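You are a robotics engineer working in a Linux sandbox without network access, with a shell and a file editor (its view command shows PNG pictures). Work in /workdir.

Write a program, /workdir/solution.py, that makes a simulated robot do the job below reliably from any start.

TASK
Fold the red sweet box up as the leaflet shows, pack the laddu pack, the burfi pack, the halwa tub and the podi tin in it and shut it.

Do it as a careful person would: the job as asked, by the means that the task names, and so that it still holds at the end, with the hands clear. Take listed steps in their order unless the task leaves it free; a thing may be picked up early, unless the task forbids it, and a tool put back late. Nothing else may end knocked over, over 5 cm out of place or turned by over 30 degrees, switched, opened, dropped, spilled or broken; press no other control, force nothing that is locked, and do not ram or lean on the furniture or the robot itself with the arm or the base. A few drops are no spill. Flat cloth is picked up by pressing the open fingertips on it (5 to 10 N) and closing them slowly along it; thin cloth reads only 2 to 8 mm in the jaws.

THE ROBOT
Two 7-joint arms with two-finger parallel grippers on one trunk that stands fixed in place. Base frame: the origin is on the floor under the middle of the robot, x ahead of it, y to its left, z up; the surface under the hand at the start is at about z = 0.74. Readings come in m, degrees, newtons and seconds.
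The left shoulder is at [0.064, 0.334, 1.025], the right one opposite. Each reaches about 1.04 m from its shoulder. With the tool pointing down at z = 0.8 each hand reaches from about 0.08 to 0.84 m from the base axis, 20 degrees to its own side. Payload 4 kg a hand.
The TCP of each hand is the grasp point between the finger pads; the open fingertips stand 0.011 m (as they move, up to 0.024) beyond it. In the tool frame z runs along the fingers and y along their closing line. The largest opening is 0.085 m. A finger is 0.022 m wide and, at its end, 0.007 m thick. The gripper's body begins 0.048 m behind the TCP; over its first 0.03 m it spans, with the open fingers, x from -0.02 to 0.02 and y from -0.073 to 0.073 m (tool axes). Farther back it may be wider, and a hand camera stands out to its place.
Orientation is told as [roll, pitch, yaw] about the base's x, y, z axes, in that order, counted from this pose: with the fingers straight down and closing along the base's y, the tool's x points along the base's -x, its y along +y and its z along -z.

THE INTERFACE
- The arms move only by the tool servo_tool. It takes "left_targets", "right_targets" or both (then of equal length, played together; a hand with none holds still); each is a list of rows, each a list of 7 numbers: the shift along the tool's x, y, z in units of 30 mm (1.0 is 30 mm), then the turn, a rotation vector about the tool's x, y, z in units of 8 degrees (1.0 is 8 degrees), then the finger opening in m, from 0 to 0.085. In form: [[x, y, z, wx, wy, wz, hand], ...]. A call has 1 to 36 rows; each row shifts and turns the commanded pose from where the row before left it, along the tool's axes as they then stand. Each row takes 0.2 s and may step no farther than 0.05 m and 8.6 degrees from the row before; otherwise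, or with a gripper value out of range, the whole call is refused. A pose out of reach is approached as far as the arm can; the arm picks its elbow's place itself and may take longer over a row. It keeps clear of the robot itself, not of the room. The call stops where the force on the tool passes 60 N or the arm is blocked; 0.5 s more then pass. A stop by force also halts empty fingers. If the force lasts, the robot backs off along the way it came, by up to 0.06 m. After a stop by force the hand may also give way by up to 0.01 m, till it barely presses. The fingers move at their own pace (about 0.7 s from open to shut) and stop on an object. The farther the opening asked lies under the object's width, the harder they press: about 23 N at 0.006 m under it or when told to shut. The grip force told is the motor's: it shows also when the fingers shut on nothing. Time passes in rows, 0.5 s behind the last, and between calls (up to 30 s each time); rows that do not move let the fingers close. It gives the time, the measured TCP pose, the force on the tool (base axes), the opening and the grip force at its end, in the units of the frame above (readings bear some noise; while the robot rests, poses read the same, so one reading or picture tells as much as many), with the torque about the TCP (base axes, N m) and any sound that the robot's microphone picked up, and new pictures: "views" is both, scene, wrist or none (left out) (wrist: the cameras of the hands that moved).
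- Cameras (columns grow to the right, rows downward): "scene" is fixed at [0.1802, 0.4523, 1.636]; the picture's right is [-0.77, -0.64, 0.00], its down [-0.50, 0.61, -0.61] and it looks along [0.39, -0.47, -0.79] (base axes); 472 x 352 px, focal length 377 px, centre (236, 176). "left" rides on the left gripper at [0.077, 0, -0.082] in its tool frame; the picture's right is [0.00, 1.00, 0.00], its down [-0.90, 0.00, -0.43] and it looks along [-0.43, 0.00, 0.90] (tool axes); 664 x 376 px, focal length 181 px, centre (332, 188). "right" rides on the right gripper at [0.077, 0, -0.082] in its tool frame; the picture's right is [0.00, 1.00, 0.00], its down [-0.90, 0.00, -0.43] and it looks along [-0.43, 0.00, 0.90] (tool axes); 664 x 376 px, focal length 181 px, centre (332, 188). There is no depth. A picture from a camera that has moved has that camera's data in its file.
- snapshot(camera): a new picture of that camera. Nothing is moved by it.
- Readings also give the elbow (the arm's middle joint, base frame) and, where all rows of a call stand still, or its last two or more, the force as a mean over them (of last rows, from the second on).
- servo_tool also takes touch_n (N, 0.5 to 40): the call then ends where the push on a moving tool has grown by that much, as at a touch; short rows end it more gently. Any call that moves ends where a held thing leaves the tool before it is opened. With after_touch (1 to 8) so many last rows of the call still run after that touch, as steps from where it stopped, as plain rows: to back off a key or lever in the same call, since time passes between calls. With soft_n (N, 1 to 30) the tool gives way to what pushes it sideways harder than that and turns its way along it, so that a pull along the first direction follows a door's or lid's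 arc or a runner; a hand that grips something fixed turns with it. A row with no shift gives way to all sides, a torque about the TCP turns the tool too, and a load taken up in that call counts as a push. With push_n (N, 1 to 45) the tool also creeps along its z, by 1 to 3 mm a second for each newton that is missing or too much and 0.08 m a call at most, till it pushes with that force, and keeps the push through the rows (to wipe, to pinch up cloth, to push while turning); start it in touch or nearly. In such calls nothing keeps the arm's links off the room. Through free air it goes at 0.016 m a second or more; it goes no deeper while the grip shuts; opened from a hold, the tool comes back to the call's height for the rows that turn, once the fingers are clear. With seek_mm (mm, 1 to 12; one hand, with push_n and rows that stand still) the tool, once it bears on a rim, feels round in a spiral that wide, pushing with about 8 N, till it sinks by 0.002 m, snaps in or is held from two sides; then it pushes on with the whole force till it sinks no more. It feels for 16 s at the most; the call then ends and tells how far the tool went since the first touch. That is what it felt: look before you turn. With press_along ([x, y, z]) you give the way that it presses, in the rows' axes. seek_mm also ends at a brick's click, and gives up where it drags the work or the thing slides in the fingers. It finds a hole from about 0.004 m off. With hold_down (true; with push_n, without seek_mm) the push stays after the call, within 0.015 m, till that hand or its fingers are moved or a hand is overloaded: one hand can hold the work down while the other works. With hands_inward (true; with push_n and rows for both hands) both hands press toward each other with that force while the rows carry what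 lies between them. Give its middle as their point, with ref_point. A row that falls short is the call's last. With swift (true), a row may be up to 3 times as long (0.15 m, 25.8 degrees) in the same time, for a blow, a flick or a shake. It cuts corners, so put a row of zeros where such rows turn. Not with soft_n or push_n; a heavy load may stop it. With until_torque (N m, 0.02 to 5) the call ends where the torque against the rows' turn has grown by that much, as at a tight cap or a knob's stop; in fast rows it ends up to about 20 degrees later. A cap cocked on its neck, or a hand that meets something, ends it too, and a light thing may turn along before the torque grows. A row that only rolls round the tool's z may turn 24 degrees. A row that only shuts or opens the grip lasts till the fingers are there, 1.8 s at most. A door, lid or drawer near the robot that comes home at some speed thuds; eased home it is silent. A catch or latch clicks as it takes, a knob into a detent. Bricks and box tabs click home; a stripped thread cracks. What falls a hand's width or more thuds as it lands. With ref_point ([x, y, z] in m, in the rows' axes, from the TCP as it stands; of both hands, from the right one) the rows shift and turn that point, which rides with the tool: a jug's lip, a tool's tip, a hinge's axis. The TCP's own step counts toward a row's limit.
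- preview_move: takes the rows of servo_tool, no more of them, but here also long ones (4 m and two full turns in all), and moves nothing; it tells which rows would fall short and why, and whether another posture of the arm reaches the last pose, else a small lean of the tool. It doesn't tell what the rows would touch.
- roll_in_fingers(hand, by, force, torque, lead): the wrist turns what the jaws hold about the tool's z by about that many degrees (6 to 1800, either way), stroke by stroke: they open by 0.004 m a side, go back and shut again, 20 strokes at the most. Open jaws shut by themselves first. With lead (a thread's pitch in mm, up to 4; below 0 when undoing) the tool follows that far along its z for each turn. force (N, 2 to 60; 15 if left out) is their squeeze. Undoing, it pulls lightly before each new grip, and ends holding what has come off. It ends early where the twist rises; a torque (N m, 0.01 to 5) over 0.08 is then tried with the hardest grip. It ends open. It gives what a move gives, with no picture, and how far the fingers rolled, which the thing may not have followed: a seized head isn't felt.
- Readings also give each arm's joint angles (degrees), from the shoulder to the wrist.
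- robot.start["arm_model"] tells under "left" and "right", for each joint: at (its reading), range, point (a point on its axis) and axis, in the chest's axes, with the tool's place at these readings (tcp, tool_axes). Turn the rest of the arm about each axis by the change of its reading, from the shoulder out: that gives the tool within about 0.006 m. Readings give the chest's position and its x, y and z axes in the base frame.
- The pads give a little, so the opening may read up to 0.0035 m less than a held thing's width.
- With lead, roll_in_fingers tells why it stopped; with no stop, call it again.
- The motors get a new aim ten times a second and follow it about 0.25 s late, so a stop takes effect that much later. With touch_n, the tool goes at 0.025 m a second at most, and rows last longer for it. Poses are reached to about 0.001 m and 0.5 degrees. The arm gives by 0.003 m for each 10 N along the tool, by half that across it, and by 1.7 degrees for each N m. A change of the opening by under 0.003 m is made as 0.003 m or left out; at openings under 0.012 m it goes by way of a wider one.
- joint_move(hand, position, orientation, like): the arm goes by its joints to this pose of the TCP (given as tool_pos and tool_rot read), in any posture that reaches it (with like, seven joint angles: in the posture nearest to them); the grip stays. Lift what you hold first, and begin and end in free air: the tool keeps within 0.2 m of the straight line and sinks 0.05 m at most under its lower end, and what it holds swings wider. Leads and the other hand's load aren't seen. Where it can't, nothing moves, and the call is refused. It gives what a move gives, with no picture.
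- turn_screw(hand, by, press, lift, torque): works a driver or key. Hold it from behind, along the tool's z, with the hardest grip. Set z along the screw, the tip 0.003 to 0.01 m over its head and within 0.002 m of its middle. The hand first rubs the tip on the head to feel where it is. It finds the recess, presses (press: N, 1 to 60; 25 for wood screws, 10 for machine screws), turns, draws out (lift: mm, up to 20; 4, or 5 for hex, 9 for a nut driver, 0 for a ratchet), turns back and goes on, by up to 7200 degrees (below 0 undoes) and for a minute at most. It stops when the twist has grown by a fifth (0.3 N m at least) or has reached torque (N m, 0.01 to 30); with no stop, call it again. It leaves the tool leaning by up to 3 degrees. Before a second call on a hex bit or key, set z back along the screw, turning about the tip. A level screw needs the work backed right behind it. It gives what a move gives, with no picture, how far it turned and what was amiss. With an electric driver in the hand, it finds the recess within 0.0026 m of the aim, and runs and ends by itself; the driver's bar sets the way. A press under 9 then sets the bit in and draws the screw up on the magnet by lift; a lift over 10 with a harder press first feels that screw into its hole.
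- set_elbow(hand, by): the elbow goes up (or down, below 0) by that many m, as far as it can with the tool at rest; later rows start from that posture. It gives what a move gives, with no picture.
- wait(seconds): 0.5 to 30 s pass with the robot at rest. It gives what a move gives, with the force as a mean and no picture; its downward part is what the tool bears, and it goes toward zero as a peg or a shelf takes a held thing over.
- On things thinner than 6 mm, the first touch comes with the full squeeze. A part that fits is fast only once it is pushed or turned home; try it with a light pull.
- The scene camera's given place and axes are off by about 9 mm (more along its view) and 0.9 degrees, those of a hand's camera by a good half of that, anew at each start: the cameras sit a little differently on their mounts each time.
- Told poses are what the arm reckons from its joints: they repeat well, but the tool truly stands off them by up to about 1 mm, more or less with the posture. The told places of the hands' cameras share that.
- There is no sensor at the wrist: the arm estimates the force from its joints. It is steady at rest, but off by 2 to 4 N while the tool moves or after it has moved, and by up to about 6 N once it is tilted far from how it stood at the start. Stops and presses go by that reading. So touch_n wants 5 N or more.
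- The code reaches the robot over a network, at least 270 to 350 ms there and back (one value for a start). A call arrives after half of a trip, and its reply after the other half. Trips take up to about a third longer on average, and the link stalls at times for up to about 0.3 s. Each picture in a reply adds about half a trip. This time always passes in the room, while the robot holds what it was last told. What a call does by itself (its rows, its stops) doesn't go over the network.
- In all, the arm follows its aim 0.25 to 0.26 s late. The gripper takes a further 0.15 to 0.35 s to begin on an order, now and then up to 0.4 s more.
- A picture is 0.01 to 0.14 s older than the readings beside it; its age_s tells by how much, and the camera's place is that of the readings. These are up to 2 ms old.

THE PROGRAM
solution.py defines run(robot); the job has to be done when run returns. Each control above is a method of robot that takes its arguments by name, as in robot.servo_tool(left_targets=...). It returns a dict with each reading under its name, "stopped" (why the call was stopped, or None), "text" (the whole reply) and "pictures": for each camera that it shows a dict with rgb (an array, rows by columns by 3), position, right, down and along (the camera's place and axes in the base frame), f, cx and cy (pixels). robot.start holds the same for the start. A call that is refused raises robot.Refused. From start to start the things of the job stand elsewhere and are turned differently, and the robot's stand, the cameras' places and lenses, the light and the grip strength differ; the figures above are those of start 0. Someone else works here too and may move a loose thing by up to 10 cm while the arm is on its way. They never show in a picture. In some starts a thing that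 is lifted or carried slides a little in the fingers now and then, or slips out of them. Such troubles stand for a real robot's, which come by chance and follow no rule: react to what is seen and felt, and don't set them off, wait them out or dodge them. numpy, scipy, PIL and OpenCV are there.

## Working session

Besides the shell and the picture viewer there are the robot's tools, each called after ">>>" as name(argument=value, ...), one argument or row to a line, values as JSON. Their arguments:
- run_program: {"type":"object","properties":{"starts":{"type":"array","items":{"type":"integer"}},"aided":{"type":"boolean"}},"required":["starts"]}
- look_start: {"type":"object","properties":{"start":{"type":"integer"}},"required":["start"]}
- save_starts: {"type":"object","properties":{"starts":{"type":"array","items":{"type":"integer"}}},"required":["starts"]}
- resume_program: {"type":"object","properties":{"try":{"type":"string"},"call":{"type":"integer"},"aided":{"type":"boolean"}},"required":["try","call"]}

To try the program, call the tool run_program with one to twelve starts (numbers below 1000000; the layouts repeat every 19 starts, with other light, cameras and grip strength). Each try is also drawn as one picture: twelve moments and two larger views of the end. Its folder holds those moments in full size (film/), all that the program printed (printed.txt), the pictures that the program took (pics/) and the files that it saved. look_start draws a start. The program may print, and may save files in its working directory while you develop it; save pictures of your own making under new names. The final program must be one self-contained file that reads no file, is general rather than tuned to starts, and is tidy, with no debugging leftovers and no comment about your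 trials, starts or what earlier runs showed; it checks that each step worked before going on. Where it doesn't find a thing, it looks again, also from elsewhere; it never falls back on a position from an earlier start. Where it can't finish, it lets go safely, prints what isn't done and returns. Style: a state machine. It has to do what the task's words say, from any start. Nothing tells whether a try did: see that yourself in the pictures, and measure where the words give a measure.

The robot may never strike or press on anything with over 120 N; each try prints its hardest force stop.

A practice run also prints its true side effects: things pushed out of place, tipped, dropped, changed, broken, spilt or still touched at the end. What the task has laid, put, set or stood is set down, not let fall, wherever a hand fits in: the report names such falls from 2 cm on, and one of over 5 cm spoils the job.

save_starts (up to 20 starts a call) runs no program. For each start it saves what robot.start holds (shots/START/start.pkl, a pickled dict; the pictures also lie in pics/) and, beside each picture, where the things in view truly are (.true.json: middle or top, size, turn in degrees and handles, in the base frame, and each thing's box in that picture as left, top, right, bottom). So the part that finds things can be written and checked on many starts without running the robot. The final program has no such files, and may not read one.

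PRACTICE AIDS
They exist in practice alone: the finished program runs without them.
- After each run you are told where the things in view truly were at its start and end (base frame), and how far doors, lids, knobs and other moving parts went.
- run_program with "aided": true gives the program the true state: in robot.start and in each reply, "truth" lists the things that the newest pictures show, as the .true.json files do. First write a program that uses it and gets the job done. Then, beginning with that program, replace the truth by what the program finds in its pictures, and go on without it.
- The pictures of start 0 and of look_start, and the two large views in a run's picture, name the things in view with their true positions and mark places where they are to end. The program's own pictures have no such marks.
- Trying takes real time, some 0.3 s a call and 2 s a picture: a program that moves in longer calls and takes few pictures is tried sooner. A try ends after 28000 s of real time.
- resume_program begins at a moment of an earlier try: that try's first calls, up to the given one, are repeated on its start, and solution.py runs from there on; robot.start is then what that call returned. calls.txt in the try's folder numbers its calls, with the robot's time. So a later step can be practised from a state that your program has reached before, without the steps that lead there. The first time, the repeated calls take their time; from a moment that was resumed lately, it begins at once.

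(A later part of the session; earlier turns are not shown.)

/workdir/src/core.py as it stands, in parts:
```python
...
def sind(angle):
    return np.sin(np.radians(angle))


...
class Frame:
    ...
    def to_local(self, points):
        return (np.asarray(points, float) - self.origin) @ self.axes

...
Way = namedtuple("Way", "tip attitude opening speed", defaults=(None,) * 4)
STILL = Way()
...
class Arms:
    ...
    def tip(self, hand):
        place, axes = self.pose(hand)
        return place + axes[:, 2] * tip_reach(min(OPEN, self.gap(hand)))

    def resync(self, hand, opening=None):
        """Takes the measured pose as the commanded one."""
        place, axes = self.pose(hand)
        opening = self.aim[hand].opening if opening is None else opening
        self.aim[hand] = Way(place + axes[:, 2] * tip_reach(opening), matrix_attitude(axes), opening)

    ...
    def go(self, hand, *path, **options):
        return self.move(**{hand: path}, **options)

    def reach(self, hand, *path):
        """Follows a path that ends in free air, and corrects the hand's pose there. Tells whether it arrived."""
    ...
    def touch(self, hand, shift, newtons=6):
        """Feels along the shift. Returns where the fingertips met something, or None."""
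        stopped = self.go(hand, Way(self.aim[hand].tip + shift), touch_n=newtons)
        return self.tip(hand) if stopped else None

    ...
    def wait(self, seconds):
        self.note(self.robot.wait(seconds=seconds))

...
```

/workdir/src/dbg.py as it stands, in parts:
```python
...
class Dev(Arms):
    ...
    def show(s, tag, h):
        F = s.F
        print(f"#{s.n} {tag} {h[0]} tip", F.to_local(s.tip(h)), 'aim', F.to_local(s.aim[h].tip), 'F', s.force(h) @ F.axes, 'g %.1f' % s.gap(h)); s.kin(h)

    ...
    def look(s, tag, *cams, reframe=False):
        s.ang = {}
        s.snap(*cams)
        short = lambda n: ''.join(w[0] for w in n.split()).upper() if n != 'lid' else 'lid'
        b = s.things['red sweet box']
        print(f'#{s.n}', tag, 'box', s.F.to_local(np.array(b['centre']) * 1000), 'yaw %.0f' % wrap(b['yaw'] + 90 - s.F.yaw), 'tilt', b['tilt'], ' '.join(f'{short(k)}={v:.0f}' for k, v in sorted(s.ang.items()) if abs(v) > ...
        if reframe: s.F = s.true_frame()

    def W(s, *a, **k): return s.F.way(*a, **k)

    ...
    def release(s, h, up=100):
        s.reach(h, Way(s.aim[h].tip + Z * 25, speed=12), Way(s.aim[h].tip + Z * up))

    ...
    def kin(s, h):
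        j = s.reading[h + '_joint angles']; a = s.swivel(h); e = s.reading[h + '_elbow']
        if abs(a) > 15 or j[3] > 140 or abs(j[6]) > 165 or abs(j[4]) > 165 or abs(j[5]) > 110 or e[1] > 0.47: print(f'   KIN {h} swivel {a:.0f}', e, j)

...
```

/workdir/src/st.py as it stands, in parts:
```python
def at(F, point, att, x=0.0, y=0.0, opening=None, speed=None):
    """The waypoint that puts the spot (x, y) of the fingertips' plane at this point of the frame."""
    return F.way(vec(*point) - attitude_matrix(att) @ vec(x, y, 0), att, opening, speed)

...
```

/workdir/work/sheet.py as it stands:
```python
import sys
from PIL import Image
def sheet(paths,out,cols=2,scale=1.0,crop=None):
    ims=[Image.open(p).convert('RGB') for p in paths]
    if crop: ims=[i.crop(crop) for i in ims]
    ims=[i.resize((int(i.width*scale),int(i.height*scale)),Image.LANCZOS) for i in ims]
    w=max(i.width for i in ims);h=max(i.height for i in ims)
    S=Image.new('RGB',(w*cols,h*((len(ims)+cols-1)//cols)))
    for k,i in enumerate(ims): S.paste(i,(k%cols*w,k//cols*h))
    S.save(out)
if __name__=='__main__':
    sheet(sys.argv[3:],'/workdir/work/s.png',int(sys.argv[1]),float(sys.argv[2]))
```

>>> resume_program(
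  try="021_start2",
  call=151,
  aided=true,
)

```text
start 2: the program ran to its end; ended at 441 s after 67 calls; force stops 0; side effects: sweet box is still touched; picture: runs/029_start2/film.png
truly, at the start (base frame, m): red sweet box middle [0.377, 0.075, 0.741], turned -94.0 degrees; laddu pack middle [0.416, -0.222, 0.758], turned -52.0 degrees; red sweet box inside top [0.381, 0.075, 0.743], turned -94.0 degrees; burfi pack middle [0.397, -0.344, 0.758], turned -52.0 degrees; halwa tub middle [0.47, -0.29, 0.758], turned -52.0 degrees; podi tin middle [0.343, -0.275, 0.758], turned -52.0 degrees; red sweet box right outer wall middle [0.369, -0.051, 0.741], turned to -0.0 degrees (shut 90.0, open 0.0); red sweet box right wall top middle [0.367, -0.081, 0.741], turned to 0.0 degrees (shut 90.0, open 0.0); red sweet box right back ear middle [0.454, -0.051, 0.741], turned to 0.0 degrees (shut 90.0, open 0.0); red sweet box right front ear middle [0.284, -0.04, 0.741], turned to -0.0 degrees (shut 90.0, open 0.0); red sweet box back wall middle [0.463, 0.07, 0.741], turned to -0.0 degrees (shut 90.0, open 0.0); red sweet box right inner wall middle [0.365, -0.112, 0.741], turned to 0.0 degrees (shut 90.0, open 0.0); red sweet box front wall middle [0.291, 0.081, 0.741], turned to 0.0 degrees (shut 90.0, open 0.0); draining board middle [0.406, -0.283, 0.744], turned -52.0 degrees; red sweet box right lid wing middle [0.543, -0.043, 0.741], turned to 0.0 degrees (shut 90.0, open 0.0); red sweet box lid middle [0.548, 0.064, 0.741], turned to -0.0 degrees (shut 90.0, open 0.0)
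truly, at the end (base frame, m): red sweet box middle [0.475, 0.188, 0.741], turned -90.0 degrees; laddu pack middle [0.416, -0.222, 0.758], turned -52.0 degrees; red sweet box inside top [0.479, 0.188, 0.743], turned -90.0 degrees; burfi pack middle [0.397, -0.344, 0.758], turned -52.0 degrees; halwa tub middle [0.47, -0.29, 0.758], turned -52.0 degrees; podi tin middle [0.343, -0.275, 0.758], turned -52.0 degrees; red sweet box left front ear middle [0.437, 0.285, 0.772], turned to 83.6 degrees (shut 90.0, open 0.0); red sweet box left back ear middle [0.513, 0.287, 0.772], turned to 80.8 degrees (shut 90.0, open 0.0); red sweet box right lid wing middle [0.566, 0.081, 0.851], turned to 0.0 degrees (shut 90.0, open 0.0); red sweet box left outer wall middle [0.475, 0.314, 0.742], turned to 0.9 degrees (shut 90.0, open 0.0); red sweet box front wall middle [0.412, 0.187, 0.768], turned to 80.7 degrees (shut 90.0, open 0.0); red sweet box right inner wall middle [0.476, 0.08, 0.801], turned to 71.9 degrees (shut 90.0, open 0.0); red sweet box back wall middle [0.539, 0.188, 0.769], turned to 79.7 degrees (shut 90.0, open 0.0); red sweet box left wall top middle [0.474, 0.345, 0.742], turned to 0.1 degrees (shut 90.0, open 0.0); red sweet box right back ear middle [0.515, 0.088, 0.772], turned to 78.7 degrees (shut 90.0, open 0.0); red sweet box right outer wall middle [0.476, 0.072, 0.763], turned to 51.1 degrees (shut 90.0, open 0.0)
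truly, parts that move: red sweet box right outer wall turns from 90 (shut) to 0 (open) degrees: -0 at the start, -0 to 91.2 on the way, 51.1 at the end; red sweet box right wall top turns from 90 (shut) to 0 (open) degrees: 0 at the start, 0 to 64.1 on the way, 35.7 at the end; red sweet box right back ear turns from 90 (shut) to 0 (open) degrees: 0 at the start, 0 to 93.3 on the way, 78.7 at the end; red sweet box right front ear turns from 90 (shut) to 0 (open) degrees: -0 at the start, -0 to 93.5 on the way, 89.4 at the end; red sweet box back wall turns from 90 (shut) to 0 (open) degrees: -0 at the start, -0 to 82.7 on the way, 79.7 at the end; red sweet box right inner wall turns from 90 (shut) to 0 (open) degrees: 0 at the start, 0 to 123.5 on the way, 71.9 at the end; red sweet box front wall turns from 90 (shut) to 0 (open) degrees: 0 at the start, 0 to 82.7 on the way, 80.7 at the end; red sweet box right lid wing turns from 90 (shut) to 0 (open) degrees: 0 at the start, 0 to 0 on the way, 0 at the end
7.5, 13.3, -79.1]
#44  box [1. 1. 1.] yaw 0 tilt 0 BW=81 FW=81 LBE=81 LFE=84 RBE=90 RFE=90 RIW=124 ROW=91 RWT=55
#45 wait r tip [ 35.2 -93.   24.2] aim [ 34.8 -95.2  22.6] F [1.7 1.  4.1] g 9.4
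   KIN right swivel -27 [0.1202, 0.009, 1.2659] [81.1, 54.5, 35.6, 98.9, 17.6, 13.9, -78.9]
#46  box [1. 1. 1.] yaw 0 tilt 0 BW=82 FW=82 LBE=81 LFE=84 RBE=90 RFE=90 RIW=120 ROW=90 RWT=59
#47 loose r tip [ 33.8 -94.2  18.1] aim [ 34.8 -95.2  18.6] F [2.2 2.2 2.7] g 13.7
   KIN right swivel -27 [0.122, 0.011, 1.264] [80.8, 54.9, 35.3, 99.2, 17.5, 13.1, -78.8]
#48  box [1. 1. 1.] yaw 0 tilt 0 BW=82 FW=82 LBE=81 LFE=84 RBE=90 RFE=90 RIW=121 ROW=90 RWT=57
#49 press 8 r tip [ 34.1 -94.5  13.6] aim [ 34.8 -95.2  14.6] F [2.4 2.5 3.5] g 13.7
   KIN right swivel -27 [0.122, 0.0131, 1.26] [80.8, 55.5, 35.4, 99.2, 17.3, 12.6, -79.0]
#50  box [1. 1. 1.] yaw 0 tilt 0 BW=82 FW=82 LBE=81 LFE=84 RBE=90 RFE=90 RIW=120 ROW=90 RWT=58
#51 press 4 r tip [ 33.8 -94.9  10. ] aim [ 34.8 -95.2  10.6] F [2.5 3.2 3.1] g 13.7
   KIN right swivel -28 [0.122, 0.0149, 1.2581] [80.9, 55.9, 35.4, 99.2, 17.2, 12.3, -79.2]
#52  box [1. 1. 1.] yaw 0 tilt 0 BW=82 FW=82 LBE=81 LFE=84 RBE=90 RFE=90 RIW=120 ROW=90 RWT=59
#53 press 0 r tip [ 33.6 -94.8   9.7] aim [ 34.8 -95.2   6.6] F [-0.6  1.1 10.6] g 13.7
   KIN right swivel -28 [0.123, 0.0151, 1.2579] [80.7, 55.9, 35.2, 99.3, 17.1, 12.1, -79.1]
#54  box [1. 1. 1.] yaw 0 tilt 0 BW=82 FW=82 LBE=81 LFE=84 RBE=90 RFE=90 RIW=119 ROW=90 RWT=60
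#55 press -4 r tip [ 33.6 -94.5   9.3] aim [ 34.8 -95.2   2.6] F [-1.8 -0.3 16.3] g 13.3
   KIN right swivel -27 [0.124, 0.014, 1.258] [80.5, 55.9, 35.1, 99.2, 17.1, 12.0, -79.0]
#56  box [1. 1. 1.] yaw 0 tilt 0 BW=82 FW=82 LBE=81 LFE=84 RBE=90 RFE=90 RIW=118 ROW=90 RWT=61
#57 press shut r tip [ 33.9 -93.2   9. ] aim [ 34.8 -95.2   2.6] F [-0.2  1.6 15. ] g 9.4
   KIN right swivel -27 [0.1249, 0.0141, 1.2579] [80.4, 55.8, 35.0, 99.2, 17.1, 11.8, -78.9]
#59  box [1. 1. 1.] yaw 0 tilt 0 BW=83 FW=83 LBE=81 LFE=84 RBE=90 RFE=90 RIW=116 ROW=90 RWT=64
#60 press wait r tip [ 34.1 -93.2   8.9] aim [ 34.8 -95.2   2.6] F [-0.4  2.3 14.2] g 9.4
   KIN right swivel -27 [0.1249, 0.0141, 1.2579] [80.4, 55.9, 34.9, 98.9, 17.0, 12.3, -78.9]
#61  box [1. 1. 1.] yaw 0 tilt 0 BW=83 FW=83 LBE=81 LFE=84 RBE=90 RFE=90 RIW=116 ROW=90 RWT=64
#63 open box [0. 1. 1.] yaw -1 tilt 0 BW=83 FW=83 LBE=81 LFE=84 LOW=1 RBE=89 RFE=89 RIW=112 ROW=90 RWT=55
#67 free box [0. 1. 1.] yaw -1 tilt 0 BW=80 FW=81 LBE=81 LFE=84 LOW=1 RBE=79 RIW=72 ROW=51 RWT=36
```

```bash
cd /workdir
grep -v KIN runs/029_start2/printed.txt | head -40; sed -n '190,215p' runs/029_start2/calls.txt; ls runs/029_start2/pics | grep png | tr '\n' ' '
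```

```text
#10 hold l tip [-7.8 45.6  5.3] aim [-7.8 45.6  5.3] F [-5.6  1.  30.3] g 0.0
#12 held box [-0. -2.  1.] yaw 0 tilt 0 BW=74 FW=76 LBE=81 LFE=84 lid=-10 RBE=75 RFE=81
#18 edge r tip [  -0.1 -218.2    0.5] aim [  -0.1 -218.2    0.5] F [ 0.7 -2.5 -1.9] g 0.0
   spot [  -0.  -210.2    0.5]
#19 lift r tip [   0.1 -195.4   44.6] aim [  -0.  -192.6   42.6] F [ 1.1 -7.2  4.4] g 0.0
#20  box [0. 1. 1.] yaw 0 tilt 0 BW=74 FW=76 LBE=81 LFE=84 RBE=75 RIW=36 RWT=18
#23 rest box [0. 1. 1.] yaw 0 tilt 0 BW=74 FW=76 LBE=81 LFE=84 RBE=75 RIW=16 RWT=4
#24 up r tip [  -0.7 -172.9   64. ] aim [  -0.  -173.3   64.1] F [ 1.3 -0.8  0. ] g 0.0
#25  box [1. 2. 1.] yaw 0 tilt 0 BW=74 FW=76 LBE=81 LFE=84 RBE=75 RFE=81 RIW=38 ROW=26 RWT=17
#26 over r tip [ 10.  -69.6  80.2] aim [ 10.8 -70.   79.3] F [ 1.6 -1.6  0.2] g 0.0
#27  box [1. 2. 1.] yaw 0 tilt 0 BW=73 FW=76 LBE=81 LFE=84 RBE=93 RFE=94 RIW=44 ROW=91 RWT=18
#28 open r tip [ 10.2 -96.4  80.7] aim [ 10.8 -97.5  79.3] F [0.5 1.  3.5] g 55.4
#29  box [1. 2. 1.] yaw 0 tilt 0 BW=73 FW=76 LBE=81 LFE=84 RBE=90 RFE=90 RIW=47 ROW=90 RWT=18
#30 down r tip [ 29.  -86.4  55.4] aim [ 29.5 -87.5  53.5] F [ 0.9 -1.7  2.6] g 55.4
#31  box [1. 2. 1.] yaw 0 tilt 0 BW=73 FW=76 LBE=81 LFE=84 lid=-10 RBE=92 RFE=91 RIW=87 ROW=90 RWT=24
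#32 down r tip [ 34.7 -79.6  43.3] aim [ 34.8 -82.8  38.6] F [2.  0.4 6.2] g 36.4
#33  box [1. 2. 1.] yaw 0 tilt 0 BW=73 FW=76 LBE=81 LFE=84 lid=-10 RBE=89 RFE=89 RIW=109 ROW=89 RWT=21
#34 shut r tip [ 35.2 -80.7  40.8] aim [ 34.8 -89.2  26.6] F [-0.3  2.3 18.5] g 34.6
#36  box [1. 2. 1.] yaw 0 tilt 0 BW=74 FW=76 LBE=81 LFE=84 lid=-10 RBE=89 RFE=90 RIW=113 ROW=90 RWT=22
#37 shut r tip [ 35.4 -82.   38. ] aim [ 34.8 -95.2  22.6] F [ 2.2  8.  19. ] g 32.4
#38  box [1. 2. 1.] yaw 0 tilt 0 BW=75 FW=76 LBE=81 LFE=84 RBE=89 RFE=89 RIW=113 ROW=89 RWT=26
#39 wait r tip [ 35.3 -83.6  34.2] aim [ 34.8 -95.2  22.6] F [ 1.9  7.6 14.2] g 28.8
#40  box [1. 2. 1.] yaw 0 tilt 0 BW=77 FW=78 LBE=81 LFE=84 RBE=89 RFE=89 RIW=114 ROW=89 RWT=32
#41 wait r tip [ 35.2 -86.5  30. ] aim [ 34.8 -95.2  22.6] F [2.3 6.6 9. ] g 23.8
#42  box [1. 2. 1.] yaw 0 tilt 0 BW=79 FW=79 LBE=81 LFE=84 RBE=89 RFE=89 RIW=116 ROW=90 RWT=42
#43 wait r tip [ 35.2 -92.1  25.2] aim [ 34.8 -95.2  22.6] F [2.8 2.6 3.4] g 11.2
#44  box [1. 1. 1.] yaw 0 tilt 0 BW=81 FW=81 LBE=81 LFE=84 RBE=90 RFE=90 RIW=124 ROW=91 RWT=55
#45 wait r tip [ 35.2 -93.   24.2] aim [ 34.8 -95.2  22.6] F [1.7 1.  4.1] g 9.4
#46  box [1. 1. 1.] yaw 0 tilt 0 BW=82 FW=82 LBE=81 LFE=84 RBE=90 RFE=90 RIW=120 ROW=90 RWT=59
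#47 loose r tip [ 33.8 -94.2  18.1] aim [ 34.8 -95.2  18.6] F [2.2 2.2 2.7] g 13.7
#48  box [1. 1. 1.] yaw 0 tilt 0 BW=82 FW=82 LBE=81 LFE=84 RBE=90 RFE=90 RIW=121 ROW=90 RWT=57
#49 press 8 r tip [ 34.1 -94.5  13.6] aim [ 34.8 -95.2  14.6] F [2.4 2.5 3.5] g 13.7
#50  box [1. 1. 1.] yaw 0 tilt 0 BW=82 FW=82 LBE=81 LFE=84 RBE=90 RFE=90 RIW=120 ROW=90 RWT=58
#51 press 4 r tip [ 33.8 -94.9  10. ] aim [ 34.8 -95.2  10.6] F [2.5 3.2 3.1] g 13.7
#52  box [1. 1. 1.] yaw 0 tilt 0 BW=82 FW=82 LBE=81 LFE=84 RBE=90 RFE=90 RIW=120 ROW=90 RWT=59
#53 press 0 r tip [ 33.6 -94.8   9.7] aim [ 34.8 -95.2   6.6] F [-0.6  1.1 10.6] g 13.7
#54  box [1. 1. 1.] yaw 0 tilt 0 BW=82 FW=82 LBE=81 LFE=84 RBE=90 RFE=90 RIW=119 ROW=90 RWT=60
#55 press -4 r tip [ 33.6 -94.5   9.3] aim [ 34.8 -95.2   2.6] F [-1.8 -0.3 16.3] g 13.3
#56  box [1. 1. 1.] yaw 0 tilt 0 BW=82 FW=82 LBE=81 LFE=84 RBE=90 RFE=90 RIW=118 ROW=90 RWT=61
#57 press shut r tip [ 33.9 -93.2   9. ] aim [ 34.8 -95.2   2.6] F [-0.2  1.6 15. ] g 9.4
190 401.4 s wait
191 401.8 s snapshot
192 405.8 s wait
193 406.1 s snapshot
194 410.0 s wait
195 410.3 s snapshot
196 414.4 s wait
197 414.7 s snapshot
198 416.4 s servo_tool
199 416.8 s snapshot
200 418.4 s servo_tool
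201 418.8 s snapshot
202 420.3 s servo_tool
203 420.7 s snapshot
204 422.3 s servo_tool
205 422.6 s snapshot
206 424.2 s servo_tool
207 424.5 s snapshot
208 426.7 s servo_tool
209 427.0 s snapshot
210 427.5 s snapshot
211 432.4 s wait
212 432.8 s snapshot
213 436.0 s servo_tool
214 436.3 s snapshot
215 439.0 s servo_tool
190_left.png 202_left.png 203_right.png 211_right.png 215_right.png 217_right.png 219_right.png 221_right.png 223_right.png 225_right.png 228_right.png 229_scene.png 231_right.png 233_right.png 235_right.png 237_right.png 239_right.png 242_right.png 244_right.png 246_right.png 248_right.png 250_right.png 252_right.png 253_scene.png 255_right.png 257_right.png 260_right.png 261_scene.png 
```

```bash
cd /workdir; python3 work/sheet.py 2 1.4 runs/029_start2/pics/{242,252}_right.png runs/029_start2/pics/253_scene.png runs/029_start2/film/$(ls runs/029_start2/film | sed -n 10p)
```

```text
(no output)
```

View /workdir/work/s.png

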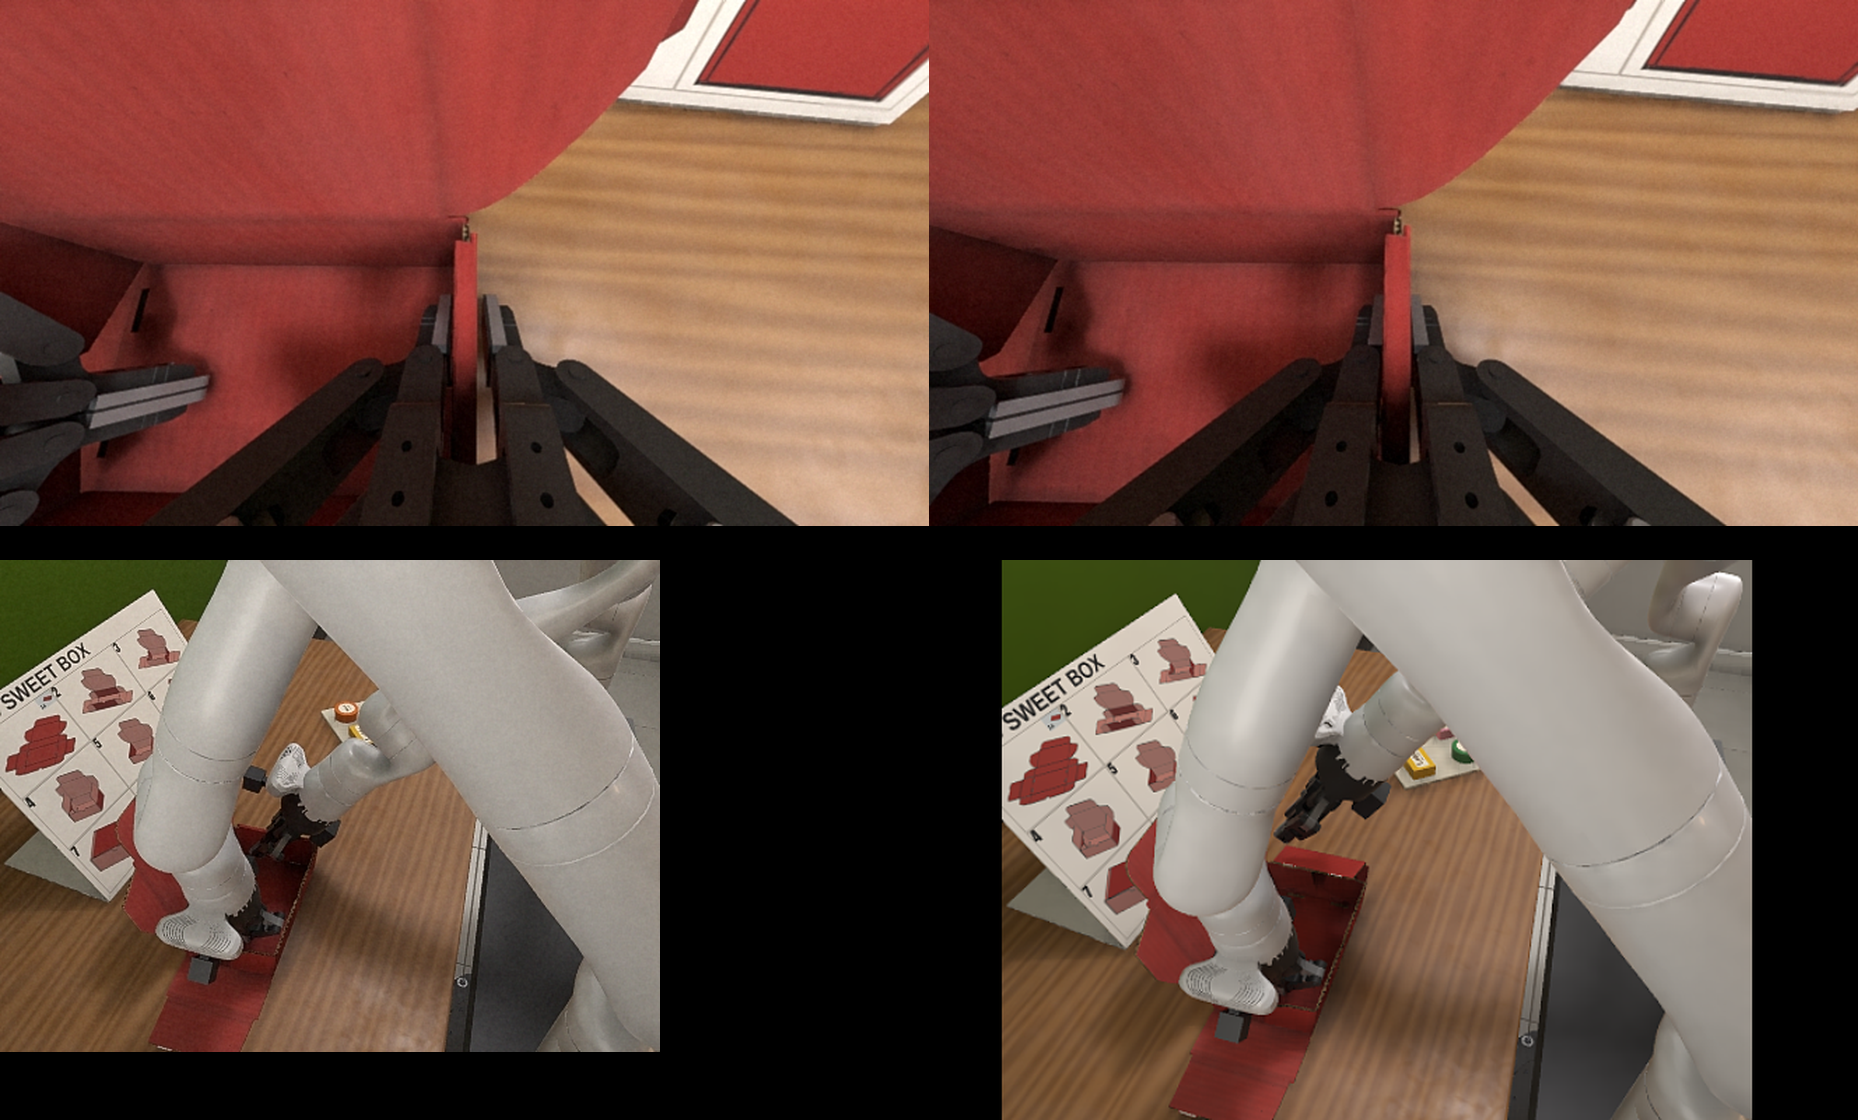

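```bash
cd /workdir/src; cat > t12.py <<'E'

def run(robot):
    A = Dev(robot); F = A.F; h = 'right'; s = -1
    A.resync(h, 0.0)
    A.release('left', 100)
    A.reach('left', A.W((0, 98, 80), (270, 0, 0), 72), A.W((0, 98, 62)))
    A.look('above', 'left')
    A.touch('left', -Z * 15); A.show('ears', 'left'); A.look('', 'left')
    z = F.to_local(A.aim['left'].tip)[2]
    A.go('left', A.W((0, 98, z - 3), speed=2), A.W((0, 98, z - 5), opening=66), STILL, STILL); A.show('ears', 'left'); A.look('', 'left', 'right')
    A.go('left', A.W((0, 98, z - 7), opening=58), STILL, STILL); A.show('ears', 'left'); A.look('', 'left', 'right')
    A.wait(3); A.show('wait', h); A.look('', 'left', 'right')
    t = F.to_local(A.tip(h))
    A.go(h, A.W(t + Z * 9), STILL); A.resync(h); A.show('up', h); A.look('', h)
    for lean in (-41, -45):
        A.go(h, at(F, (26, s * 94.5, 8), (180, lean, 0), -11, 0, 13), STILL, STILL); A.show(f'lean {lean}', h); A.look('', h)
        for z in (3, -2):
            A.go(h, at(F, (26, s * 94.5, z), (180, lean, 0), -11, 0, 13, 3), STILL, STILL); A.show(f'z {z}', h); A.look('', h)
        A.go(h, Way(opening=0), STILL, STILL, STILL); A.show(f'shut', h); A.look('', h)
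    A.go(h, Way(A.aim[h].tip + Z * 16), Way(opening=30), STILL, STILL, STILL); A.look('open', h); A.release(h); A.look('free', h, 'scene')
    A.release('left'); A.look('free', 'left', 'right')
E
sed -i "s/        if abs(a) > 15 or j\[3\]/        if (abs(a) > 15 and h == 'left') or j[3]/" dbg.py
cat core.py model.py dbg.py st.py t12.py > ../solution.py
```

```text
(no output)
```

>>> resume_program(
  try="029_start2",
  call=210,
  aided=true,
)

```text
start 2: the program ran to its end; ended at 477 s after 42 calls; force stops 0; side effects: none; picture: runs/030_start2/film.png
truly, at the start (base frame, m): red sweet box middle [0.377, 0.075, 0.741], turned -94.0 degrees; laddu pack middle [0.416, -0.222, 0.758], turned -52.0 degrees; red sweet box inside top [0.381, 0.075, 0.743], turned -94.0 degrees; burfi pack middle [0.397, -0.344, 0.758], turned -52.0 degrees; halwa tub middle [0.47, -0.29, 0.758], turned -52.0 degrees; podi tin middle [0.343, -0.275, 0.758], turned -52.0 degrees; red sweet box right outer wall middle [0.369, -0.051, 0.741], turned to -0.0 degrees (shut 90.0, open 0.0); red sweet box right wall top middle [0.367, -0.081, 0.741], turned to 0.0 degrees (shut 90.0, open 0.0); red sweet box right back ear middle [0.454, -0.051, 0.741], turned to 0.0 degrees (shut 90.0, open 0.0); red sweet box right front ear middle [0.284, -0.04, 0.741], turned to -0.0 degrees (shut 90.0, open 0.0); red sweet box back wall middle [0.463, 0.07, 0.741], turned to -0.0 degrees (shut 90.0, open 0.0); red sweet box right inner wall middle [0.365, -0.112, 0.741], turned to 0.0 degrees (shut 90.0, open 0.0); red sweet box front wall middle [0.291, 0.081, 0.741], turned to 0.0 degrees (shut 90.0, open 0.0); draining board middle [0.406, -0.283, 0.744], turned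 -52.0 degrees; red sweet box right lid wing middle [0.543, -0.043, 0.741], turned to 0.0 degrees (shut 90.0, open 0.0); red sweet box lid middle [0.548, 0.064, 0.741], turned to -0.0 degrees (shut 90.0, open 0.0)
truly, at the end (base frame, m): red sweet box middle [0.474, 0.182, 0.741], turned -89.0 degrees; laddu pack middle [0.416, -0.222, 0.758], turned -52.0 degrees; red sweet box inside top [0.478, 0.182, 0.743], turned -89.0 degrees; halwa tub middle [0.47, -0.29, 0.758], turned -52.0 degrees; podi tin middle [0.343, -0.275, 0.758], turned -52.0 degrees; red sweet box right lid wing middle [0.568, 0.077, 0.85], turned to 0.0 degrees (shut 90.0, open 0.0); red sweet box right inner wall middle [0.476, 0.075, 0.799], turned to 71.9 degrees (shut 90.0, open 0.0); red sweet box left lid wing middle [0.565, 0.291, 0.85], turned to -0.9 degrees (shut 90.0, open 0.0); red sweet box right back ear middle [0.514, 0.083, 0.772], turned to 78.4 degrees (shut 90.0, open 0.0); red sweet box lid middle [0.566, 0.184, 0.848], turned to -12.5 degrees (shut 90.0, open 0.0); red sweet box right outer wall middle [0.476, 0.067, 0.763], turned to 50.9 degrees (shut 90.0, open 0.0); red sweet box right front ear middle [0.438, 0.083, 0.772], turned to 81.3 degrees (shut 90.0, open 0.0); red sweet box left back ear middle [0.512, 0.285, 0.772], turned to 73.6 degrees (shut 90.0, open 0.0); red sweet box left front ear middle [0.434, 0.282, 0.771], turned to 77.8 degrees (shut 90.0, open 0.0); red sweet box tuck flap middle [0.6, 0.184, 0.922], turned to -6.3 degrees (shut 90.0, open 0.0); red sweet box back wall middle [0.538, 0.183, 0.769], turned to 79.4 degrees (shut 90.0, open 0.0)
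truly, parts that move: red sweet box right outer wall turns from 90 (shut) to 0 (open) degrees: -0 at the start, -0 to 91.2 on the way, 50.9 at the end; red sweet box right wall top turns from 90 (shut) to 0 (open) degrees: 0 at the start, 0 to 70.2 on the way, 40.3 at the end; red sweet box right back ear turns from 90 (shut) to 0 (open) degrees: 0 at the start, 0 to 93.3 on the way, 78.4 at the end; red sweet box right front ear turns from 90 (shut) to 0 (open) degrees: -0 at the start, -0 to 93.5 on the way, 81.3 at the end; red sweet box back wall turns from 90 (shut) to 0 (open) degrees: -0 at the start, -0 to 91.6 on the way, 79.4 at the end; red sweet box right inner wall turns from 90 (shut) to 0 (open) degrees: 0 at the start, 0 to 123.5 on the way, 71.9 at the end; red sweet box front wall turns from 90 (shut) to 0 (open) degrees: 0 at the start, 0 to 82.7 on the way, 82.7 at the end; red sweet box right lid wing turns from 90 (shut) to 0 (open) degrees: 0 at the start, 0 to 0 on the way, 0 at the end
=83 RBE=90 RFE=90 RIW=115 ROW=90 RWT=64
#7 ears l tip [ 0.8 97.8 54.1] aim [-0.  98.  50.7] F [-0.3  0.6 11.4] g 64.8
#9  box [-0. -2.  1.] yaw 0 tilt 0 BW=86 LBE=81 LFE=83 RBE=90 RFE=90 RIW=116 ROW=90 RWT=64
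#10 ears l tip [ 0.6 97.8 51.9] aim [-0.  98.  48.7] F [-0.3  0.4  9.7] g 56.2
#12  box [-0. -2.  1.] yaw 0 tilt 0 BW=91 LBE=81 LFE=83 RBE=90 RIW=117 ROW=90 RWT=63
#13 wait r tip [ 33.6 -96.    9.3] aim [ 32.7 -94.1   9.5] F [ 2.5 -1.6  2.3] g 9.4
#15  box [-0. -2.  1.] yaw 0 tilt 0 BW=91 LBE=81 LFE=83 RBE=90 RIW=117 ROW=90 RWT=62
#16 up r tip [ 34.5 -97.8  16.3] aim [ 34.4 -97.8  16.5] F [ 1.5  0.5 -2.8] g 10.1
#17  box [ 0.9 -4.   5. ] yaw 0 tilt 2 BW=92 LBE=81 LFE=83 LOW=2 RBE=90 RIW=118 ROW=90 RWT=62
#18 lean -41 r tip [ 35.7 -96.   16.7] aim [ 34.3 -94.5  15.2] F [ 3.3 -2.5  0.6] g 14.0
#19  box [-0.1 -4.   3. ] yaw 0 tilt 1 BW=92 LBE=80 LFE=82 LOW=1 RBE=90 RIW=118 ROW=90 RWT=56
#20 z 3 r tip [ 35.8 -95.9  13.9] aim [ 34.3 -94.5  10.2] F [ 2.5 -3.4  3.8] g 13.7
#21  box [ 0.9 -3.   1. ] yaw 0 tilt 0 BW=92 LBE=80 LFE=82 LOW=1 RBE=90 RIW=118 ROW=90 RWT=56
#22 z -2 r tip [ 35.8 -95.3  13.3] aim [ 34.3 -94.5   5.2] F [ 0.7 -4.8 12. ] g 14.0
#23  box [ 0.9 -3.   1. ] yaw 0 tilt 0 BW=92 LBE=80 LFE=82 LOW=1 RBE=90 RIW=112 ROW=90 RWT=62
#24 shut r tip [ 36.3 -97.3  12.8] aim [ 34.3 -94.5   5.2] F [-0.2 -4.6 11.3] g 9.7
#25  box [ 0.9 -3.   1. ] yaw 0 tilt 0 BW=92 LBE=80 LFE=82 LOW=1 RBE=90 RIW=114 ROW=90 RWT=66
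#26 lean -45 r tip [ 34.7 -95.3  17.3] aim [ 34.7 -95.3  17.3] F [ 2.2 -0.2  1.3] g 12.2
#27  box [-1. -2.  2.] yaw 0 tilt 0 BW=89 LBE=80 LFE=82 LLW=-1 LOW=1 RBE=90 RIW=115 ROW=90 RWT=61
#28 z 3 r tip [ 35.1 -95.5  16.2] aim [ 33.8 -94.5  10.8] F [ 2.  -1.5 11. ] g 11.9
#29  box [-1. -2.  1.] yaw 0 tilt 0 BW=89 LBE=80 LFE=82 LLW=-1 LOW=1 RBE=90 RIW=107 ROW=90 RWT=70
#30 z -2 r tip [ 34.7 -95.1  15.4] aim [ 33.8 -94.5   5.8] F [ 0.6 -3.5 19.8] g 11.9
#31  box [-1. -2.  1.] yaw 0 tilt 0 BW=89 LBE=80 LFE=82 LLW=-1 LOW=1 RBE=90 RIW=107 ROW=90 RWT=70
#32 shut r tip [ 34.9 -96.3  15.4] aim [ 33.8 -94.5   5.8] F [-0.9 -4.4 20.3] g 9.7
#33  box [-2. -2.  1.] yaw 0 tilt 0 BW=89 LBE=80 LFE=82 LLW=-1 LOW=1 RBE=90 RIW=110 ROW=90 RWT=70
#35 open box [-2.1 -3.   1. ] yaw 0 tilt 0 BW=89 LBE=78 LFE=81 LLW=-1 LOW=1 RBE=89 RIW=105 ROW=89 RWT=57
#38 free box [-2.1 -6.   1. ] yaw 0 tilt 0 BW=89 LBE=74 LFE=78 LLW=-1 LOW=1 lid=-12 RBE=86 RIW=72 ROW=51 RWT=40
#42 free box [-2.1 -6.   1. ] yaw 0 tilt 0 BW=79 LBE=74 LFE=78 LLW=-1 lid=-12 RBE=78 RFE=81 RIW=72 ROW=51 TF=-6
```

```bash
cd /workdir; head -12 runs/030_start2/printed.txt;  ls runs/030_start2/pics | grep png | tr '\n' ' '; python3 work/sheet.py 2 1.4 $(ls runs/030_start2/pics/*left.png | sed -n '2p;4p')  $(ls runs/030_start2/pics/*right.png | sed -n '3p;11p')
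```

```text
#4 above box [-0. -1.  2.] yaw 0 tilt 0 BW=83 LBE=81 LFE=84 RBE=90 RFE=90 RIW=116 ROW=90 RWT=64
#5 ears l tip [ 1.  97.8 55.5] aim [ 1.  97.8 55.7] F [-1.4  0.7  6. ] g 71.3
#6  box [-0. -2.  2.] yaw 0 tilt 0 BW=83 LBE=80 LFE=83 RBE=90 RFE=90 RIW=115 ROW=90 RWT=64
#7 ears l tip [ 0.8 97.8 54.1] aim [-0.  98.  50.7] F [-0.3  0.6 11.4] g 64.8
#9  box [-0. -2.  1.] yaw 0 tilt 0 BW=86 LBE=81 LFE=83 RBE=90 RFE=90 RIW=116 ROW=90 RWT=64
#10 ears l tip [ 0.6 97.8 51.9] aim [-0.  98.  48.7] F [-0.3  0.4  9.7] g 56.2
#12  box [-0. -2.  1.] yaw 0 tilt 0 BW=91 LBE=81 LFE=83 RBE=90 RIW=117 ROW=90 RWT=63
#13 wait r tip [ 33.6 -96.    9.3] aim [ 32.7 -94.1   9.5] F [ 2.5 -1.6  2.3] g 9.4
#15  box [-0. -2.  1.] yaw 0 tilt 0 BW=91 LBE=81 LFE=83 RBE=90 RIW=117 ROW=90 RWT=62
#16 up r tip [ 34.5 -97.8  16.3] aim [ 34.4 -97.8  16.5] F [ 1.5  0.5 -2.8] g 10.1
#17  box [ 0.9 -4.   5. ] yaw 0 tilt 2 BW=92 LBE=81 LFE=83 LOW=2 RBE=90 RIW=118 ROW=90 RWT=62
#18 lean -41 r tip [ 35.7 -96.   16.7] aim [ 34.3 -94.5  15.2] F [ 3.3 -2.5  0.6] g 14.0
254_scene.png 258_left.png 260_left.png 262_left.png 263_right.png 265_left.png 266_right.png 268_left.png 269_right.png 271_right.png 273_right.png 276_right.png 278_right.png 280_right.png 282_right.png 284_right.png 286_right.png 288_right.png 290_right.png 292_right.png 293_scene.png 296_left.png 297_right.png 
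```

View /workdir/work/s.png

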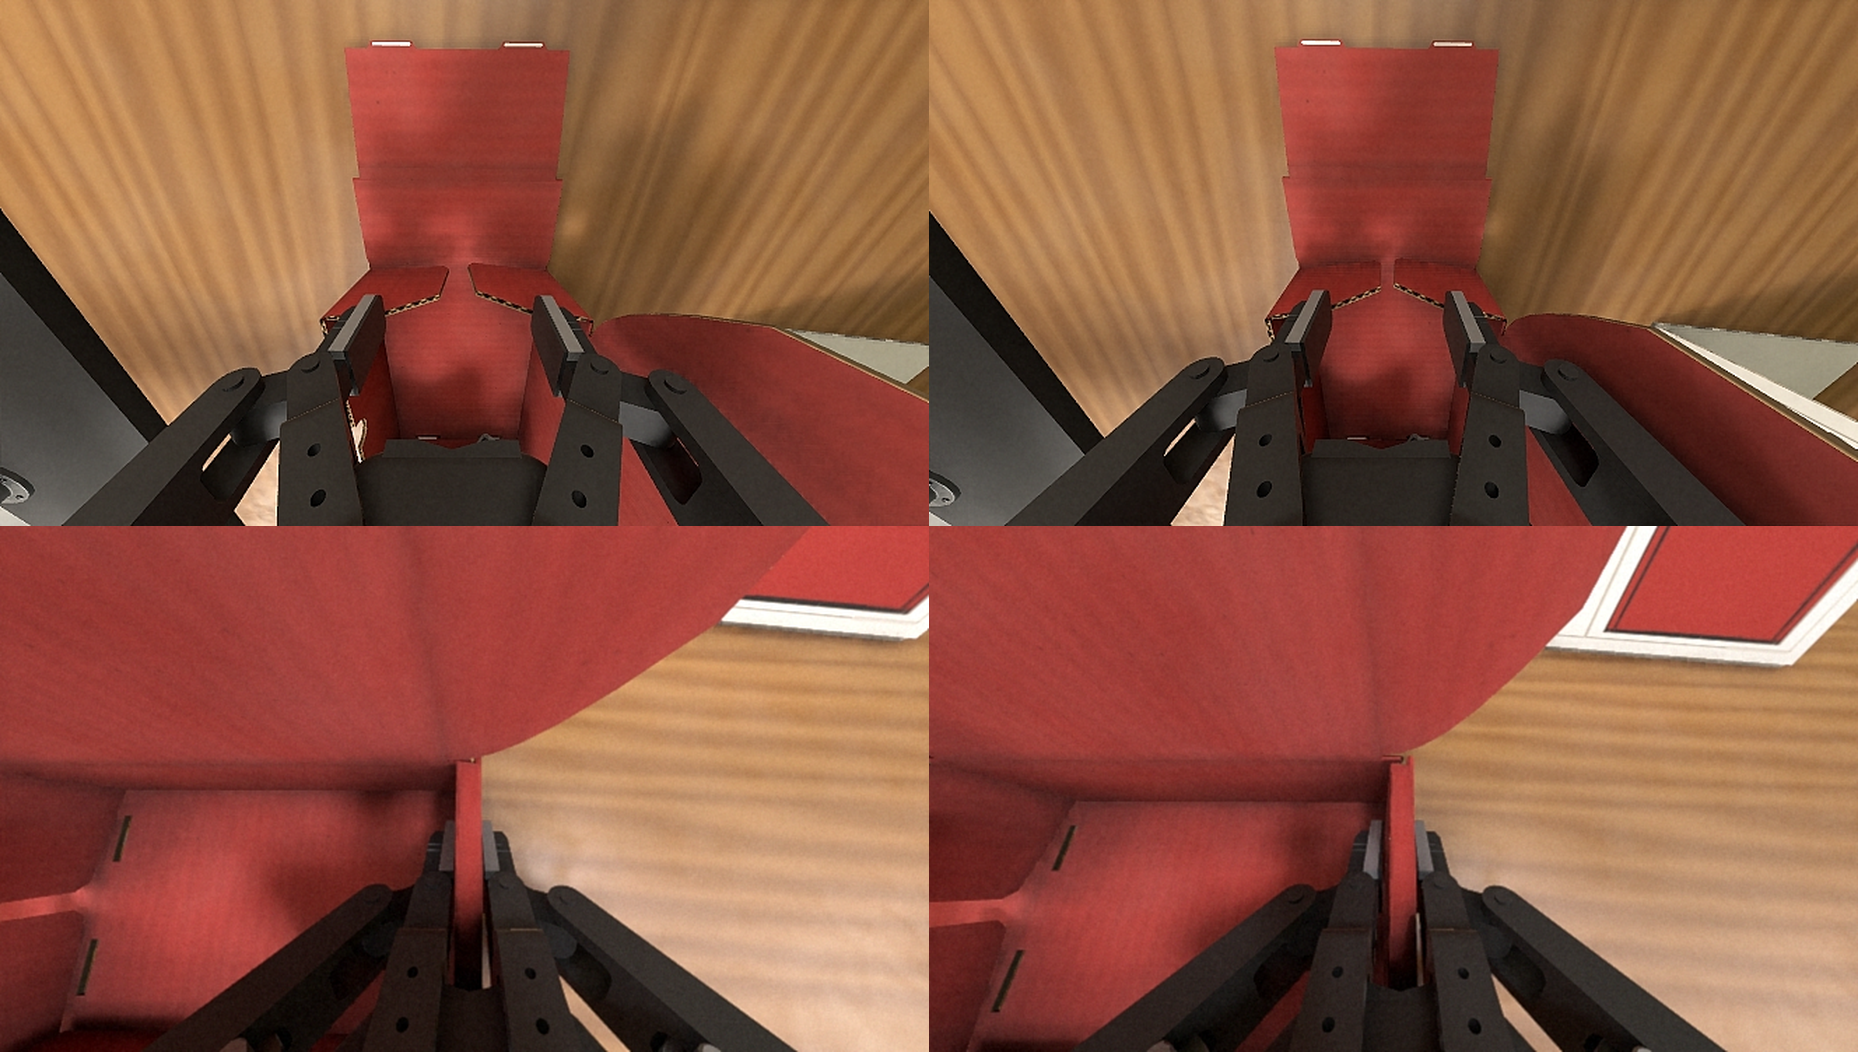

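```bash
cd /workdir/src
sed -n '222,229p' ../runs/030_start2/calls.txt; cat > t12.py <<'E'

def run(robot):
    A = Dev(robot); F = A.F; h = 'right'; s = -1
    A.resync(h, 13.0)
    A.go(h, STILL, STILL, STILL)
    for lean, u in ((-42, 46), (-47, 46), (-47, 20), (-47, 5), (-40, 5)):
        z0 = 11 * sind(-lean) + 3
        A.reach(h, A.W((F.to_local(A.aim[h].tip)[0], s * 95, 26), opening=13), A.W((u, s * 95, 28), (180, lean, 0)))
        A.touch(h, -Z * 24, 6); A.show(f'touch {lean} {u} base {z0:.1f}', h); A.look('', h)
        A.go(h, Way(A.aim[h].tip - Z * 9, speed=2), STILL, STILL); A.show(f'  press', h); A.look('', h)
        A.go(h, Way(opening=0), STILL, STILL, STILL); A.show(f'  shut', h); A.look('', h)
        A.go(h, Way(opening=13), STILL, STILL, STILL)
E
cat core.py model.py dbg.py st.py t12.py > ../solution.py
```

```text
222 441.4 s snapshot
223 445.4 s wait
224 445.7 s snapshot
225 446.2 s snapshot
226 447.6 s servo_tool
227 447.9 s snapshot
228 449.5 s servo_tool
229 449.9 s snapshot
```

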